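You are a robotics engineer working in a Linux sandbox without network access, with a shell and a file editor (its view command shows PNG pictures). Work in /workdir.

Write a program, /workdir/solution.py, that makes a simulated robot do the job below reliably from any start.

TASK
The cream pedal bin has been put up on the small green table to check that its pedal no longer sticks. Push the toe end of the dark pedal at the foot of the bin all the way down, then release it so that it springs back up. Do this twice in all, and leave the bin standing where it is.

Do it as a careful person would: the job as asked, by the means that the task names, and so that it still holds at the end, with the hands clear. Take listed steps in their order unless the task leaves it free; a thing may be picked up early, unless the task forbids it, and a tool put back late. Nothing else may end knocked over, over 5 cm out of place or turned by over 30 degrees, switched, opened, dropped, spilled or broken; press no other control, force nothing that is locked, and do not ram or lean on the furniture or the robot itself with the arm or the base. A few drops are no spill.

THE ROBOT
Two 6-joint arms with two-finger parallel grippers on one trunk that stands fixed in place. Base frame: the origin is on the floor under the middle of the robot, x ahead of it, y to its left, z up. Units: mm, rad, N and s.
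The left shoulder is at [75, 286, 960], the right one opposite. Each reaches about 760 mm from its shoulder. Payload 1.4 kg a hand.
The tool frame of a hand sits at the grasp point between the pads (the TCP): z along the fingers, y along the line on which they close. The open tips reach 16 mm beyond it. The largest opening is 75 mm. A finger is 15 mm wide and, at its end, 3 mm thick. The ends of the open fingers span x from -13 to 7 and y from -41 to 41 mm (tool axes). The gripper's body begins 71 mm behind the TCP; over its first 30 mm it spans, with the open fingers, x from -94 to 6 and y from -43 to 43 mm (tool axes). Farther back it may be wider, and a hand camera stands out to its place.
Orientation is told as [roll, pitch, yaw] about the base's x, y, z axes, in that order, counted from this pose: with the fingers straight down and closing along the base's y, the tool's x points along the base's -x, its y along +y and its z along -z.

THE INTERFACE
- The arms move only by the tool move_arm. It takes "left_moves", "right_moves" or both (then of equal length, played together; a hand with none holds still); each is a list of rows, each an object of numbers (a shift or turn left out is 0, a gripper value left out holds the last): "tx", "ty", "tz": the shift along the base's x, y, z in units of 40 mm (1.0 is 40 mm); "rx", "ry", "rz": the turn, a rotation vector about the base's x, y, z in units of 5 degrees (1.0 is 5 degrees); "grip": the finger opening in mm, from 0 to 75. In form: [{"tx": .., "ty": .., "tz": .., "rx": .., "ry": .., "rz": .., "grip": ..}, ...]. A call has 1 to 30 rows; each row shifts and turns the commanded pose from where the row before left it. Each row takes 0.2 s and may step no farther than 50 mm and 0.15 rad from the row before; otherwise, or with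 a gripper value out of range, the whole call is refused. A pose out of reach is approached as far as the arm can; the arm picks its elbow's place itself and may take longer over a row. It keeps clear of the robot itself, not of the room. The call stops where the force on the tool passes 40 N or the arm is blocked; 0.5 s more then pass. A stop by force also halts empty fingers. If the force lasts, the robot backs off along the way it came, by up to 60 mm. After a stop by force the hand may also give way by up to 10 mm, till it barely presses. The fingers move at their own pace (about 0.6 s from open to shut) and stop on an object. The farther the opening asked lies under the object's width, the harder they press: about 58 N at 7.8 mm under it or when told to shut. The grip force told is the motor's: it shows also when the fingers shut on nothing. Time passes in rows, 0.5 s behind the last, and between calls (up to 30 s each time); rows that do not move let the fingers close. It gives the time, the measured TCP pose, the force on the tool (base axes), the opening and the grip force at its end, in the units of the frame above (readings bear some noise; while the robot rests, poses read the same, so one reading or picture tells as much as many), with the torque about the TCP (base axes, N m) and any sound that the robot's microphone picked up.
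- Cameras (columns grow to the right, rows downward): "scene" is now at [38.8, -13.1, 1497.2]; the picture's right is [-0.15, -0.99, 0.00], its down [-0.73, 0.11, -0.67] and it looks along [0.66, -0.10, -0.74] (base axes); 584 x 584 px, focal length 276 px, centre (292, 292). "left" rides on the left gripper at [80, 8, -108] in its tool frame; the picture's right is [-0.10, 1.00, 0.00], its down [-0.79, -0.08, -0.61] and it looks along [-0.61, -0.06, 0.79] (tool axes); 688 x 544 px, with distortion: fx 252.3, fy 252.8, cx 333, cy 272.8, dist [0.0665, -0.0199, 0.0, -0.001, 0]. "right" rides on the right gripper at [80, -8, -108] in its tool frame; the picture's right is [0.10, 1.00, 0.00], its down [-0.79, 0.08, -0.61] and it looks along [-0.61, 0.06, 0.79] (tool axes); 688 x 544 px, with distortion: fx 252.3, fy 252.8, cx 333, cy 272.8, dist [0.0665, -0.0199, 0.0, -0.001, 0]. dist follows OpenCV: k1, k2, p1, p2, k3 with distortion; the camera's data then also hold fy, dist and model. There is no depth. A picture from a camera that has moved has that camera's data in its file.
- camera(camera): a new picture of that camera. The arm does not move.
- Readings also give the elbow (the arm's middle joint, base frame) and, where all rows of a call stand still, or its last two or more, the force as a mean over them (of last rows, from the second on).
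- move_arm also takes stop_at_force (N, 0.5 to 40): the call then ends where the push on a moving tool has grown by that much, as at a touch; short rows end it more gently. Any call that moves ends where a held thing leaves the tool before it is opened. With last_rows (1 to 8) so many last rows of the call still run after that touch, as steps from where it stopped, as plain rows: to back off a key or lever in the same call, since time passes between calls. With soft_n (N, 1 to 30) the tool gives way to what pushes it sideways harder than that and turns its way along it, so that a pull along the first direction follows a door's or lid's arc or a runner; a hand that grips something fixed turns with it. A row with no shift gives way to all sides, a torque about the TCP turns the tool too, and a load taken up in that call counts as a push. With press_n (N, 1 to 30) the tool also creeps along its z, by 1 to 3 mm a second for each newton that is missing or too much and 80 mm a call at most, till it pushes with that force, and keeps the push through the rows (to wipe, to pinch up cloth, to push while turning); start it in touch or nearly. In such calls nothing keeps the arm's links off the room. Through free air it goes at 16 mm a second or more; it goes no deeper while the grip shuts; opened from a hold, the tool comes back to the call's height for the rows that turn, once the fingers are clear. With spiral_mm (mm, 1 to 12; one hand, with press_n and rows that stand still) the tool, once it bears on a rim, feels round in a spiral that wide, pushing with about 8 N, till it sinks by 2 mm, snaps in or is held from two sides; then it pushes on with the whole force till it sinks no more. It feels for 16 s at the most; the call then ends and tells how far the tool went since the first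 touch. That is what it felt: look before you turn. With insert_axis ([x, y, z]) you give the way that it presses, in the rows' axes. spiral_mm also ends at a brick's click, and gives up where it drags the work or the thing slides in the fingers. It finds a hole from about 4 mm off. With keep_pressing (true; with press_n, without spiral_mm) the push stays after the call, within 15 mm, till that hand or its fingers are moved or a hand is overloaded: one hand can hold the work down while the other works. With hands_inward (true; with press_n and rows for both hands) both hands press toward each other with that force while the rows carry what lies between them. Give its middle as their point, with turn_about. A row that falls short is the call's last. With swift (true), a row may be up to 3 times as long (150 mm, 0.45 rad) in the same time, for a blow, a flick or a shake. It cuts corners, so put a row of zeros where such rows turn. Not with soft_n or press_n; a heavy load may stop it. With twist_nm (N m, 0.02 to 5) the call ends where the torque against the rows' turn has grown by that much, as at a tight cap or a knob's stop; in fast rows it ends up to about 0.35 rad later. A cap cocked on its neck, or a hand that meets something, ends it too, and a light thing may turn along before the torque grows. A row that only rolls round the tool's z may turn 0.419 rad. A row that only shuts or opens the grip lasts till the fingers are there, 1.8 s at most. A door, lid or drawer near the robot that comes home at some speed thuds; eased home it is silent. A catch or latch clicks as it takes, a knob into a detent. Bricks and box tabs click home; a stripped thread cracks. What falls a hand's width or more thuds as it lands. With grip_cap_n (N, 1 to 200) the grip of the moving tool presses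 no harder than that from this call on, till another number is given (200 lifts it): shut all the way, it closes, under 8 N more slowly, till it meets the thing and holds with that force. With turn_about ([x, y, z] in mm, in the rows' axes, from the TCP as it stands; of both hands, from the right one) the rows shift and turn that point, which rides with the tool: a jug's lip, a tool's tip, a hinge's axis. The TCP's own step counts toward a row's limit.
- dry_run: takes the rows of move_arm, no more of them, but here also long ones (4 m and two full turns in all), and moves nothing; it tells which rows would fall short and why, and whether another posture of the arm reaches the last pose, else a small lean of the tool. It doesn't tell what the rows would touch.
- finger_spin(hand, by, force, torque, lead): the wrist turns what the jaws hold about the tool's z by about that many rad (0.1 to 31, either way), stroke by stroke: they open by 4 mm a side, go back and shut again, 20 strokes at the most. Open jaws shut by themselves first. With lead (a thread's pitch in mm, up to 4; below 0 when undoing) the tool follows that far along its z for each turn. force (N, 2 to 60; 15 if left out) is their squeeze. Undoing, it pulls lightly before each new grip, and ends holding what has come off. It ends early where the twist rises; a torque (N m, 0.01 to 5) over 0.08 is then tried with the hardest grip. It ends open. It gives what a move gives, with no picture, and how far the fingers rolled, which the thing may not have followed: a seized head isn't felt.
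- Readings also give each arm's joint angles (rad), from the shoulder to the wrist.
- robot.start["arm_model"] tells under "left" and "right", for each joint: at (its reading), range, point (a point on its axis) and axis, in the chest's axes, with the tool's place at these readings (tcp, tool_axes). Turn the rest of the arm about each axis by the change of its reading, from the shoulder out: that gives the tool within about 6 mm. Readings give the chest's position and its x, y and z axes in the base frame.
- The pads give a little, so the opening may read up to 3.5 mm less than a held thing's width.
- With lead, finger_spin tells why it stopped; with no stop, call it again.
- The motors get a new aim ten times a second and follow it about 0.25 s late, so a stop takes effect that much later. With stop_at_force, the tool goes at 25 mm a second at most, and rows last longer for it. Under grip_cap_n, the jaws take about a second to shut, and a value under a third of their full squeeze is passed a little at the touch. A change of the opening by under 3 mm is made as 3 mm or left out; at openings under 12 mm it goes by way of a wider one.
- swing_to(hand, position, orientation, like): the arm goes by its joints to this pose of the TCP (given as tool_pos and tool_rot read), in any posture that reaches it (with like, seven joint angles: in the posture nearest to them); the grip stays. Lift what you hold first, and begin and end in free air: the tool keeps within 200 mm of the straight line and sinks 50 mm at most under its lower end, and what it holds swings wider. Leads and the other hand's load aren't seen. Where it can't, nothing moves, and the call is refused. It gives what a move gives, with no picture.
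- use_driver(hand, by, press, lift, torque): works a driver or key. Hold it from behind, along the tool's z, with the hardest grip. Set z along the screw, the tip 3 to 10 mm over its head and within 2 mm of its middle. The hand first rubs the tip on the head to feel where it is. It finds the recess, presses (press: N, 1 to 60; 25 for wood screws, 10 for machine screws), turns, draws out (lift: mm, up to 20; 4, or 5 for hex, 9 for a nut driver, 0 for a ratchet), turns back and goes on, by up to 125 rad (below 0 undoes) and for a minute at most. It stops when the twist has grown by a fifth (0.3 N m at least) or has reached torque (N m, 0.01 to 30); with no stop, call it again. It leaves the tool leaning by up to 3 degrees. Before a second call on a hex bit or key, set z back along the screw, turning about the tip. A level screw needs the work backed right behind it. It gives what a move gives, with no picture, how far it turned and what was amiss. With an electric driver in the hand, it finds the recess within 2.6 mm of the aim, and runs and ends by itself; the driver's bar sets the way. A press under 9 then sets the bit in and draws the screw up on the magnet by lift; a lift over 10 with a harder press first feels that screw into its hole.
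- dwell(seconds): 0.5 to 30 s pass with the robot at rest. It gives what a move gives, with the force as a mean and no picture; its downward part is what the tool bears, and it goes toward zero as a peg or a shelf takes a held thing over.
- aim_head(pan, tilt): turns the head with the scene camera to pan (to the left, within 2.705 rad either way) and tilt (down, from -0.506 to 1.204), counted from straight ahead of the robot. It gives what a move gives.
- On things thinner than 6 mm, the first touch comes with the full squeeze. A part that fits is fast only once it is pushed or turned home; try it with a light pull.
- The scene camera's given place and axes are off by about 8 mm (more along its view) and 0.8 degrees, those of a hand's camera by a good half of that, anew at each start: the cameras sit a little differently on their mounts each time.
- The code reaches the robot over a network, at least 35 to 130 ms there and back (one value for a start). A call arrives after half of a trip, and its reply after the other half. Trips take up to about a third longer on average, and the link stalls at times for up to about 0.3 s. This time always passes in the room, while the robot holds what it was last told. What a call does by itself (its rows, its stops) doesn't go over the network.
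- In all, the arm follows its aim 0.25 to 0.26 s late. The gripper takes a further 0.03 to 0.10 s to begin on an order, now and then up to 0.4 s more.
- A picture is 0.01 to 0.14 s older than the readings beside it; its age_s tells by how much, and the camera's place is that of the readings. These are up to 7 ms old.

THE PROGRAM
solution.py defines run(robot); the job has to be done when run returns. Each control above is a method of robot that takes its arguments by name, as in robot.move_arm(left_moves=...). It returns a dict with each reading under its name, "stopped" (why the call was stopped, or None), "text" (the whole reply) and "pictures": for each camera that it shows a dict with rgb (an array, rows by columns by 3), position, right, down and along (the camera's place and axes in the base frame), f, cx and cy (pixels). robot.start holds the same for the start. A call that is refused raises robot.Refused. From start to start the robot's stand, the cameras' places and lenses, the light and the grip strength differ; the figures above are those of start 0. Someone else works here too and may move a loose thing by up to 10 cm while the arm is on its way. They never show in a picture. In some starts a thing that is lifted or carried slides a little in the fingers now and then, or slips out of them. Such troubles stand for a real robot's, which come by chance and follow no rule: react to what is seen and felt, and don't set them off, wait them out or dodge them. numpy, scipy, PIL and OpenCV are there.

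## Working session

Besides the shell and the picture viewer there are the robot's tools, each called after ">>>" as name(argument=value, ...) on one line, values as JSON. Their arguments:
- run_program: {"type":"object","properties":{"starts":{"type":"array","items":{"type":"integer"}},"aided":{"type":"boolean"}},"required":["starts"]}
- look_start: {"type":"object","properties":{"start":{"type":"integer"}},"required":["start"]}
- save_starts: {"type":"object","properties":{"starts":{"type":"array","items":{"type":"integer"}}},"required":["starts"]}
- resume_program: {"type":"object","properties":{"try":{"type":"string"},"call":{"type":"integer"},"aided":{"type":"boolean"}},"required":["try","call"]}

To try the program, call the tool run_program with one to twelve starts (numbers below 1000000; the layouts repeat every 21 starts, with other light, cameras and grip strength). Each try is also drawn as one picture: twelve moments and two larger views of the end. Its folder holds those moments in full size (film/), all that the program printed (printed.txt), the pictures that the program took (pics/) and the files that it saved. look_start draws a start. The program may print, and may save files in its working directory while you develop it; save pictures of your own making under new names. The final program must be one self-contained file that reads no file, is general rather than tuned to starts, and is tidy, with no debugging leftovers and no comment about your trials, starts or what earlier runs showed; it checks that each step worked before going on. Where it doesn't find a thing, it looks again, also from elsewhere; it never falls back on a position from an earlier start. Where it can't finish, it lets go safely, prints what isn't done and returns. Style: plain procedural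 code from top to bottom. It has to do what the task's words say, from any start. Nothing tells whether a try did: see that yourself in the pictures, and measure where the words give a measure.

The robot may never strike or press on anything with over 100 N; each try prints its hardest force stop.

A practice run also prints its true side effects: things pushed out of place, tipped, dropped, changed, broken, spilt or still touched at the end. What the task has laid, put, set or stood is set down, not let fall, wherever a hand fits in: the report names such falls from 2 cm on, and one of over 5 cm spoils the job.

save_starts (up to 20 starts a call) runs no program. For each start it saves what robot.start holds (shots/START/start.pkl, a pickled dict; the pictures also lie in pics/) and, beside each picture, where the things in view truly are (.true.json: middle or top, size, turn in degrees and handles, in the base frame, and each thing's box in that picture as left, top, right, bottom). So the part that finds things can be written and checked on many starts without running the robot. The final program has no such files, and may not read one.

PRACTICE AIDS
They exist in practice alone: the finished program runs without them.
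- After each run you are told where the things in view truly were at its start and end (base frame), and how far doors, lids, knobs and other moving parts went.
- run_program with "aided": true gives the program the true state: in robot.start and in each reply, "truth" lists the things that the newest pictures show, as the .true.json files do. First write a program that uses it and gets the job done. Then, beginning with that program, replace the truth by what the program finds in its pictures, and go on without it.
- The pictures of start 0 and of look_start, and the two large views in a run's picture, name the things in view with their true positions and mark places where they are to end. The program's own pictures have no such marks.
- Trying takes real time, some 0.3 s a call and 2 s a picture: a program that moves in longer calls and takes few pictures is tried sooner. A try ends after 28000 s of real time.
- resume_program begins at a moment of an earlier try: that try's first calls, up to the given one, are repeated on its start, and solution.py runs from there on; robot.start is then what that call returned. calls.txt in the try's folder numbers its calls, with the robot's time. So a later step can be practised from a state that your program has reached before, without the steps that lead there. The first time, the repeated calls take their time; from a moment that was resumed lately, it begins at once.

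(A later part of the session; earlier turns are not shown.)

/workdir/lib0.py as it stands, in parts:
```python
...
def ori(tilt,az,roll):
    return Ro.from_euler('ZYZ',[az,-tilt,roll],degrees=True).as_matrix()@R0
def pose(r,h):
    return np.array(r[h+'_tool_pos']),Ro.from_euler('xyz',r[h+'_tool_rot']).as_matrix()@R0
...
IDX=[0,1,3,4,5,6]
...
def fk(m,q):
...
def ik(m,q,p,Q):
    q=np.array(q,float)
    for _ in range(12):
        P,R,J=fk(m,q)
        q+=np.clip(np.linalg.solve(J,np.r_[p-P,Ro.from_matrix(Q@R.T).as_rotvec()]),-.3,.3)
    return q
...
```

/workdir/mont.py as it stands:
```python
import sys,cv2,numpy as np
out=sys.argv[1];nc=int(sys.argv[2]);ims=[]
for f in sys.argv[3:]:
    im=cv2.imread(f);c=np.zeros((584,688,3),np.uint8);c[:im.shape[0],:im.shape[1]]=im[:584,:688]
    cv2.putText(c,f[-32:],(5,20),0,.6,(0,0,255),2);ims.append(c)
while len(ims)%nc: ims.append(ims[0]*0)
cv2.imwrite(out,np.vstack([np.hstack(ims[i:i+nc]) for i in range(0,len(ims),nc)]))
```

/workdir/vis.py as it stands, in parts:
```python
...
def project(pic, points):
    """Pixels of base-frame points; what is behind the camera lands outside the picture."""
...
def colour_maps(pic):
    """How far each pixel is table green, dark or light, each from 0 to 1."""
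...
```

```bash
cd /workdir && sed -i 's/^WALL_R, FOOT_R, FOOT_H, RIM_H, LID_H = .*/WALL_R, FOOT_R, FOOT_H, RIM_H, LID_H = 124.0, 124.0, 24.5, 336.0, 360.0/; s/^PEDAL_X, PEDAL_Z = .*/PEDAL_X, PEDAL_Z = -151.0, 36.0/; s/^PEDAL_HALF = .*/PEDAL_HALF = np.array([26.0, 48.0, 8.0])/; s/^PEDAL_CORNER = .*/PEDAL_CORNER = 13.0/' vis.py && cat > tip.py <<'E'
import pickle,glob
from vis import *
from lib0 import pose
np.set_printoptions(precision=1,suppress=True,linewidth=200)
M,items=pickle.load(open('cal.pkl','rb'))
crops=[]
for f,d,P,A in items:
    if d['cam']=='scene' or d['tag']=='near':continue
    pic=d['pic'];p,Q=pose(d['r'],d['cam'])
    u=project(pic,p+Q@[4,0,16]);m=colour_maps(pic)['dark']
    c=u.round().astype(int);W=22
    sub=m[c[1]-W:c[1]+W,c[0]-W:c[0]+W]>0.5
    n,lab=cv2.connectedComponents(sub.astype(np.uint8))
    l=np.bincount(lab[-1][lab[-1]>0]).argmax()
    ys,xs=np.nonzero(lab==l);top=ys.min()
    q=np.array([xs[ys<=top+3].mean(),top])+c-W
    print(f[9:-9],d['cam'],d['tag'],u,q-u,(pic['position']-p)@Q)
    if d['tag']=='mid':
        im=cv2.resize(pic['rgb'][c[1]-W:c[1]+W,c[0]-W:c[0]+W],None,fx=5,fy=5,interpolation=cv2.INTER_NEAREST)
        cv2.circle(im,tuple(((u-c+W+.5)*5).astype(int).tolist()),3,(255,0,0),-1)
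        cv2.circle(im,tuple(((q-c+W+.5)*5).astype(int).tolist()),3,(255,255,0),-1)
        crops.append(im)
cv2.imwrite('z.png',np.vstack([np.hstack(crops[i:i+6]) for i in range(0,24,6)])[...,::-1])
E
python3 tip.py
```

```text
start0 left far [332.8 244.5] [3.8 9.5] [  79.2    7.5 -108.5]
start0 left mid [332.4 244.9] [ 4.1 11.1] [  79.7    7.9 -108.1]
start0 right far [332.5 245.6] [ 9.  -2.6] [  80.1   -7.4 -107.5]
start0 right mid [331.3 245.3] [10.3 -0.3] [  79.5   -6.6 -107.1]
start1 left far [332.4 246.2] [-2.   1.8] [  80.6    7.7 -108.4]
start1 left mid [332.7 245.4] [-2.2  4.6] [  80.1    7.4 -108.5]
start1 right far [332.6 245.6] [ 0.4 -2.6] [  79.4   -7.3 -107.2]
start1 right mid [333.5 245.2] [-1.3 -2.2] [  79.3   -7.6 -107.6]
start10 left far [331.6 244.9] [8.2 0.1] [  79.2    8.5 -107.6]
start10 left mid [332.  244.3] [8.  1.7] [  79.     8.1 -108.3]
start10 right far [333.  246.5] [2.7 5.5] [  80.3   -7.4 -107.7]
start10 right mid [333.1 246.3] [2.9 7.7] [  80.3   -7.2 -107.8]
start13 left far [332.5 247.7] [ -7.2 -13.7] [  80.8    7.9 -107.5]
start13 left mid [331.8 247.5] [  1.4 -21.5] [  80.6    8.3 -107.2]
start13 right far [333.5 245.3] [ 3.9 -1.3] [  79.4   -7.6 -107.5]
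start13 right mid [334.2 245.3] [ 3.  -0.3] [  79.5   -7.9 -107.2]
start18 left far [331.6 246.3] [ 1.9 -4.3] [  80.3    8.4 -107.7]
start18 left mid [332.1 246.1] [ 1.4 -3.1] [  80.2    7.9 -108. ]
start18 right far [333.8 247.1] [  4.9 -12.1] [  79.8   -8.  -106.6]
start18 right mid [333.7 246.1] [  4.8 -11.1] [  79.6   -7.8 -107.2]
start19 left far [332.3 245. ] [-0.2  3. ] [  79.6    7.7 -108.4]
start19 left mid [332.5 244.9] [-0.5  3.1] [  79.7    7.7 -108.5]
start19 right far [332.9 245.9] [ 0.9 -9.9] [  79.9   -7.3 -107.7]
start19 right mid [333.  245.5] [ 0.7 -8.5] [  79.8   -7.4 -108. ]
start2 left far [332.6 244.2] [-5.6  3.8] [  79.2    7.5 -108.2]
start2 left mid [332.6 243.7] [-5.8  5.3] [  79.2    7.4 -108.6]
start2 right far [332.7 245.7] [-9.8  2.3] [  79.7   -7.2 -107.7]
start2 right mid [332. 246.] [-9.4  3. ] [  79.9   -6.9 -107.7]
start4 left far [332.8 244.8] [-0.8 -5.8] [  79.1    7.3 -107.3]
start4 left mid [331.4 244.8] [ 1.  -3.8] [  79.4    8.  -108.1]
start4 right far [332.9 246.6] [ 3.2 -3.6] [  80.2   -7.4 -107.5]
start4 right mid [332.8 246.6] [ -6.6 -21.6] [  80.2   -7.3 -107.5]
start5 left far [333.6 246.5] [-0.8 -6.5] [  80.2    7.2 -107.9]
start5 left mid [333.6 246.1] [-0.6 -6.1] [  80.     7.2 -107.8]
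start5 right far [332.7 245.4] [-0.5  0.6] [  79.7   -7.5 -107.3]
start5 right mid [333.6 245.1] [-1.4  1.9] [  79.6   -7.7 -107.8]
start6 left far [331.5 246.2] [ -5.4 -11.2] [  79.9    8.4 -107.6]
start6 left mid [331.6 246.2] [-5.6 -9.2] [  79.9    8.3 -107.5]
start6 right far [333.4 245.8] [-1.3 -4.8] [  79.4   -7.7 -106.9]
start6 right mid [334.2 246.1] [-2.4 -4.1] [  79.9   -8.  -107.3]
start7 left far [332.  244.2] [5.  2.8] [  79.3    7.9 -108.3]
start7 left mid [332.4 244.6] [4.9 3.4] [  79.4    7.8 -107.8]
start7 right far [332.  246.7] [-1.1 -0.7] [  80.5   -7.1 -107.7]
start7 right mid [332.3 246.4] [-1.7  0.6] [  80.2   -7.2 -107.7]
start8 left far [331.6 245.6] [7.7 3.4] [  79.5    8.2 -107.6]
start8 left mid [331.4 245.8] [8.1 4.2] [  79.9    8.4 -107.9]
start8 right far [333.7 245.9] [ 1.1 -3.9] [  79.8   -8.  -107.3]
start8 right mid [333.5 247.4] [ 1.5 -3.4] [  80.2   -8.  -106.4]
```

View /workdir/z.png

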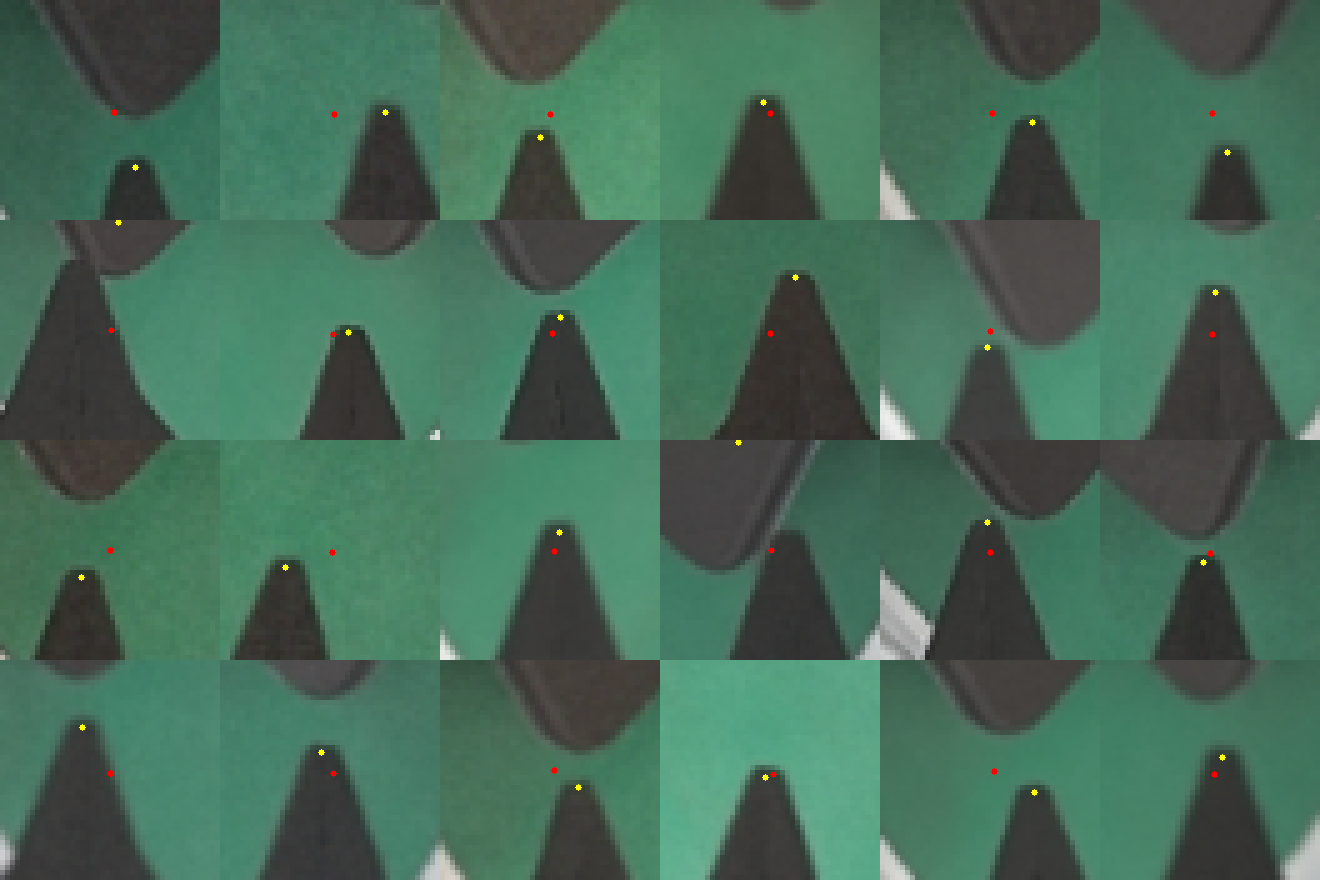

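```bash
cd /workdir && ls runs/011_start0/pics | grep png; ls runs/011_start22/pics | grep png; head -c 2500 runs/011_start0/printed.txt; python3 mont.py m.png 3 $(ls runs/011_start0/pics/*.png | tail -6)
```

```text
000_left.png
000_right.png
000_scene.png
003_scene.png
024_scene.png
025_right.png
000_left.png
000_right.png
000_scene.png
003_scene.png
024_scene.png
025_right.png
far 7.5 [508.5, -90.0, 940.1] [-0.745, -0.005, 1.907] F [-0.7, -1.1, 2.3] T [-0.04, 0.05, -0.09] None [-0.0, [770.0, -50.0, 972.0], -0.0] []
near 9.2 [606.2, -51.4, 885.1] [-0.744, 0.0, 1.916] F [-9.1, -3.6, -0.3] T [0.08, -0.11, -0.06] None [-0.0, [770.0, -50.0, 972.0], -0.0] []
touch 10.8 [608.9, -50.1, 851.1] [-0.748, 0.0, 1.915] F [0.5, 0.2, 2.6] T [-0.01, 0.05, -0.02] None [-0.0, [770.0, -50.0, 972.0], -0.0] []
cyc7 15.9 [618.9, -44.1, 848.3] [-0.811, -0.007, 1.92] F [-4.8, -2.0, 5.5] T [0.03, -0.07, 0.0] None [0.0, [770.0, -50.0, 972.0], -0.0] []
    None
cyc10 20.9 [619.6, -43.6, 848.3] [-0.813, -0.012, 1.925] F [-4.2, -1.6, 5.3] T [0.06, -0.07, -0.05] None [0.0, [770.0, -50.0, 972.0], -0.0] []
    None
cyc13 26.0 [619.1, -44.1, 848.3] [-0.811, -0.012, 1.924] F [-2.7, -2.2, 5.5] T [0.06, 0.01, 0.01] None [0.0, [770.0, -50.0, 972.0], -0.0] []
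    None
cyc16 31.0 [619.8, -43.7, 841.5] [-0.812, -0.005, 1.923] F [-3.8, -1.6, 4.9] T [0.15, 0.01, 0.0] None [1.6, [770.0, -50.0, 972.0], 17.2] []
    None
cyc19 36.1 [619.7, -43.0, 831.5] [-0.796, -0.011, 1.935] F [-1.9, -0.7, 3.6] T [0.03, -0.09, 0.07] None [4.2, [770.0, -50.0, 972.0]] []
    thud, click
cyc22 41.2 [616.5, -45.7, 824.0] [-0.773, -0.01, 1.937] F [8.8, 3.9, -1.1] T [0.01, -0.12, 0.05] None [6.3, [770.0, -50.0, 972.0]] []
    None
cyc25 46.2 [615.3, -45.2, 822.4] [-0.768, -0.009, 1.937] F [-0.1, -0.7, 0.1] T [0.1, -0.12, 0.03] None [6.5, [770.0, -50.0, 972.0]] []
    None
cyc28 51.3 [615.1, -46.2, 822.3] [-0.77, -0.009, 1.936] F [-1.7, -1.8, 1.4] T [0.07, -0.12, 0.04] None [6.5, [770.0, -50.0, 972.0]] []
    None
up 55.4 [605.6, -52.8, 883.0] [-0.71, 0.0, 1.925] F [0.0, 0.1, -2.2] T [0.01, -0.04, 0.07] None [-0.0, [770.0, -50.0, 972.0], -0.0] []
```

View /workdir/m.png

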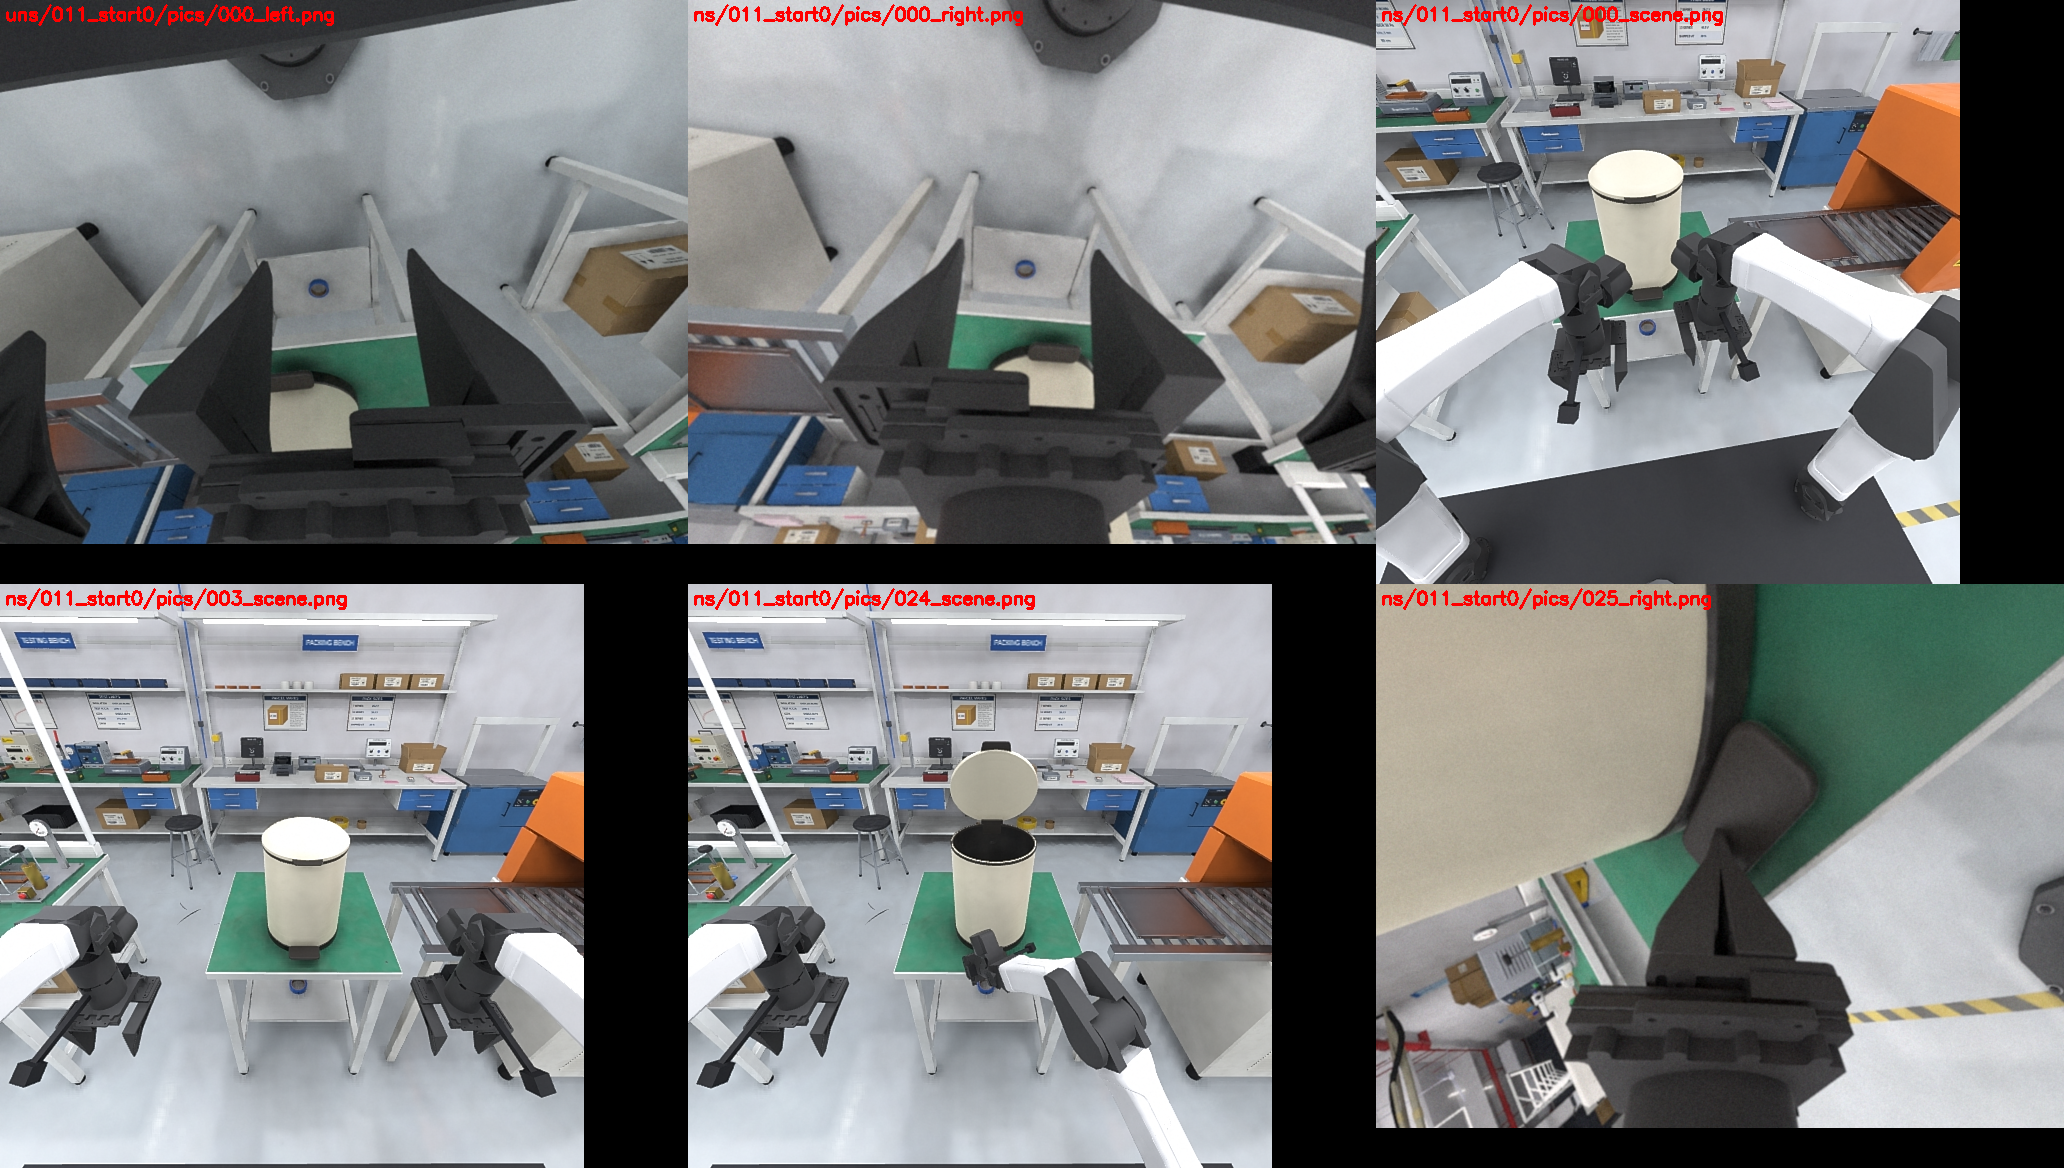

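```bash
cd /workdir && cat > reach.py <<'E'
from lib0 import *
np.set_printoptions(precision=2,suppress=True,linewidth=200)
s=pickle.load(open('shots/0/start.pkl','rb'));m=s['arm_model']['right']
for k,v in m.items():print(k,np.array(v))
q0=np.array(s['right_joint angles'])[IDX]
for tip in ([570,0,844],[620,-50,844],[620,0,844],[640,20,816],[680,40,816],[720,40,816],[520,0,844]):
  for tilt in (42,46,50,55,60):
    Q=ori(tilt,20,90);p=np.array(tip)-16*Q[:,2]
    q=q0.copy()
    for a in np.linspace(0,1,8):
        q=ik(m,q,(1-a)*np.array([400,-150,950])+a*p,Q)
    P,R,J=fk(m,q)
    out=[]
    for u in ([.25,.1,-1],[.45,.18,-1]):
        F=25*np.array(u);w=np.r_[F,np.cross(16*Q[:,2],F)]
        dq=J.T@w/1000/K;P2,R2,_=fk(m,q+dq);out.append(round(np.linalg.norm(P2-P)))
    print(tip,tilt,round(np.linalg.norm(P-p),1),q,out,dq)
E
python3 reach.py
```

```text
at [0.48 0.17 0.   1.55 1.43 1.57 0.48]
range [[-2.58  3.02]
 [-1.54  2.06]
 [ 0.    0.  ]
 [ 0.03  3.05]
 [-1.54  1.54]
 [ 0.03  3.11]
 [-2.06  2.06]]
point [[  60.  -300.   -40.9]
 [  77.7 -290.8    0. ]
 [  77.7 -290.8    0. ]
 [ 116.4 -270.7  260.4]
 [ 339.3 -155.1  285. ]
 [ 374.2 -137.   210.9]
 [ 339.  -155.2  175.7]]
axis [[ 0.    0.    1.  ]
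 [-0.46  0.89  0.  ]
 [ 0.    0.    0.  ]
 [-0.46  0.89  0.  ]
 [-0.46  0.89  0.  ]
 [-0.89 -0.46  0.  ]
 [-0.    0.   -1.  ]]
slides [False False False False False False False]
tcp [ 294.5 -155.    44.9]
tool_axes [[-1. -0.  0.]
 [-0.  1.  0.]
 [-0.  0. -1.]]
[570, 0, 844] 42 0.0 [ 0.67  0.8   1.46  0.18  1.78 -1.33] [186, 156] [-0.01  0.16  0.07  0.15 -0.15  0.03]
[570, 0, 844] 46 0.0 [ 0.67  0.77  1.56  0.04  1.8  -1.34] [195, 166] [-0.01  0.16  0.07  0.2  -0.16  0.04]
[570, 0, 844] 50 0.0 [ 0.68  0.76  1.64 -0.1   1.82 -1.35] [204, 176] [-0.01  0.16  0.08  0.24 -0.16  0.05]
[570, 0, 844] 55 0.0 [ 0.69  0.76  1.73 -0.28  1.84 -1.37] [214, 187] [-0.01  0.16  0.08  0.29 -0.16  0.06]
[570, 0, 844] 60 0.0 [ 0.69  0.78  1.8  -0.45  1.87 -1.39] [223, 198] [-0.01  0.16  0.07  0.34 -0.16  0.07]
[620, -50, 844] 42 0.0 [ 0.53  0.84  1.38  0.2   1.69 -1.44] [200, 170] [-0.    0.17  0.08  0.17 -0.14  0.03]
[620, -50, 844] 46 0.0 [ 0.53  0.82  1.48  0.05  1.7  -1.45] [211, 181] [-0.    0.17  0.08  0.22 -0.14  0.04]
[620, -50, 844] 50 0.0 [ 0.53  0.8   1.57 -0.09  1.71 -1.45] [221, 191] [-0.    0.17  0.08  0.27 -0.14  0.05]
[620, -50, 844] 55 0.0 [ 0.54  0.8   1.66 -0.27  1.72 -1.46] [232, 204] [-0.    0.17  0.08  0.32 -0.14  0.06]
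[620, -50, 844] 60 0.0 [ 0.54  0.81  1.74 -0.44  1.74 -1.47] [242, 216] [-0.    0.17  0.08  0.37 -0.14  0.07]
[620, 0, 844] 42 0.0 [ 0.61  0.96  1.17  0.3   1.74 -1.38] [205, 176] [-0.01  0.17  0.08  0.16 -0.15  0.03]
[620, 0, 844] 46 0.0 [ 0.61  0.92  1.28  0.15  1.76 -1.39] [215, 187] [-0.01  0.17  0.08  0.21 -0.15  0.04]
[620, 0, 844] 50 0.0 [ 0.62  0.9   1.38  0.01  1.78 -1.4 ] [225, 197] [-0.01  0.17  0.08  0.25 -0.15  0.05]
[620, 0, 844] 55 0.0 [ 0.62  0.89  1.49 -0.17  1.79 -1.41] [236, 209] [-0.01  0.17  0.09  0.3  -0.15  0.06]
[620, 0, 844] 60 0.0 [ 0.63  0.89  1.57 -0.35  1.81 -1.43] [246, 221] [-0.01  0.17  0.08  0.36 -0.15  0.07]
[640, 20, 816] 42 0.0 [ 0.62  1.14  0.93  0.36  1.75 -1.37] [216, 186] [-0.01  0.18  0.09  0.16 -0.15  0.03]
[640, 20, 816] 46 0.0 [ 0.62  1.09  1.07  0.2   1.77 -1.38] [226, 196] [-0.01  0.18  0.09  0.21 -0.15  0.04]
[640, 20, 816] 50 0.0 [ 0.63  1.06  1.18  0.04  1.78 -1.39] [235, 207] [-0.01  0.18  0.09  0.25 -0.15  0.05]
[640, 20, 816] 55 0.0 [ 0.63  1.05  1.29 -0.14  1.8  -1.41] [247, 219] [-0.01  0.18  0.09  0.3  -0.15  0.06]
[640, 20, 816] 60 0.0 [ 0.64  1.05  1.38 -0.32  1.82 -1.42] [257, 231] [-0.01  0.18  0.09  0.35 -0.15  0.07]
[680, 40, 816] 42 18.1 [ 0.61  1.48  0.21  0.74  1.74 -1.38] [227, 202] [-0.01  0.19  0.1   0.16 -0.15  0.03]
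[680, 40, 816] 46 0.3 [ 0.61  1.5   0.24  0.61  1.76 -1.39] [245, 219] [-0.01  0.19  0.11  0.21 -0.15  0.04]
[680, 40, 816] 50 0.0 [ 0.61  1.32  0.68  0.3   1.77 -1.4 ] [256, 229] [-0.01  0.19  0.1   0.25 -0.15  0.05]
[680, 40, 816] 55 0.0 [ 0.62  1.25  0.88  0.07  1.79 -1.41] [268, 242] [-0.01  0.19  0.1   0.31 -0.15  0.06]
[680, 40, 816] 60 0.0 [ 0.62  1.23  1.01 -0.12  1.81 -1.43] [279, 254] [-0.01  0.19  0.1   0.36 -0.15  0.07]
[720, 40, 816] 42 54.5 [ 0.57  1.34  0.45  0.63  1.72 -1.41] [229, 203] [-0.01  0.19  0.1   0.17 -0.15  0.03]
[720, 40, 816] 46 51.2 [ 0.57  1.48  0.15  0.76  1.73 -1.41] [235, 211] [-0.01  0.19  0.11  0.19 -0.15  0.04]
[720, 40, 816] 50 31.4 [ 0.58  1.65 -0.06  0.71  1.74 -1.42] [257, 234] [-0.01  0.2   0.12  0.25 -0.15  0.05]
[720, 40, 816] 55 19.1 [ 0.58  1.6   0.2   0.43  1.76 -1.44] [277, 253] [-0.01  0.2   0.12  0.29 -0.15  0.06]
[720, 40, 816] 60 0.0 [ 0.58  1.47  0.51  0.13  1.77 -1.45] [300, 277] [-0.01  0.2   0.12  0.36 -0.14  0.07]
[520, 0, 844] 42 0.0 [ 0.74  0.67  1.69  0.09  1.83 -1.28] [168, 138] [-0.02  0.15  0.07  0.14 -0.16  0.03]
[520, 0, 844] 46 0.0 [ 0.74  0.65  1.77 -0.05  1.85 -1.29] [176, 147] [-0.02  0.15  0.07  0.18 -0.17  0.04]
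[520, 0, 844] 50 0.0 [ 0.75  0.65  1.85 -0.18  1.88 -1.3 ] [184, 156] [-0.02  0.15  0.07  0.23 -0.17  0.05]
[520, 0, 844] 55 0.0 [ 0.76  0.66  1.93 -0.36  1.91 -1.33] [193, 167] [-0.02  0.15  0.07  0.28 -0.17  0.06]
[520, 0, 844] 60 0.0 [ 0.77  0.68  1.99 -0.53  1.93 -1.35] [200, 176] [-0.02  0.15  0.07  0.32 -0.17  0.07]
```

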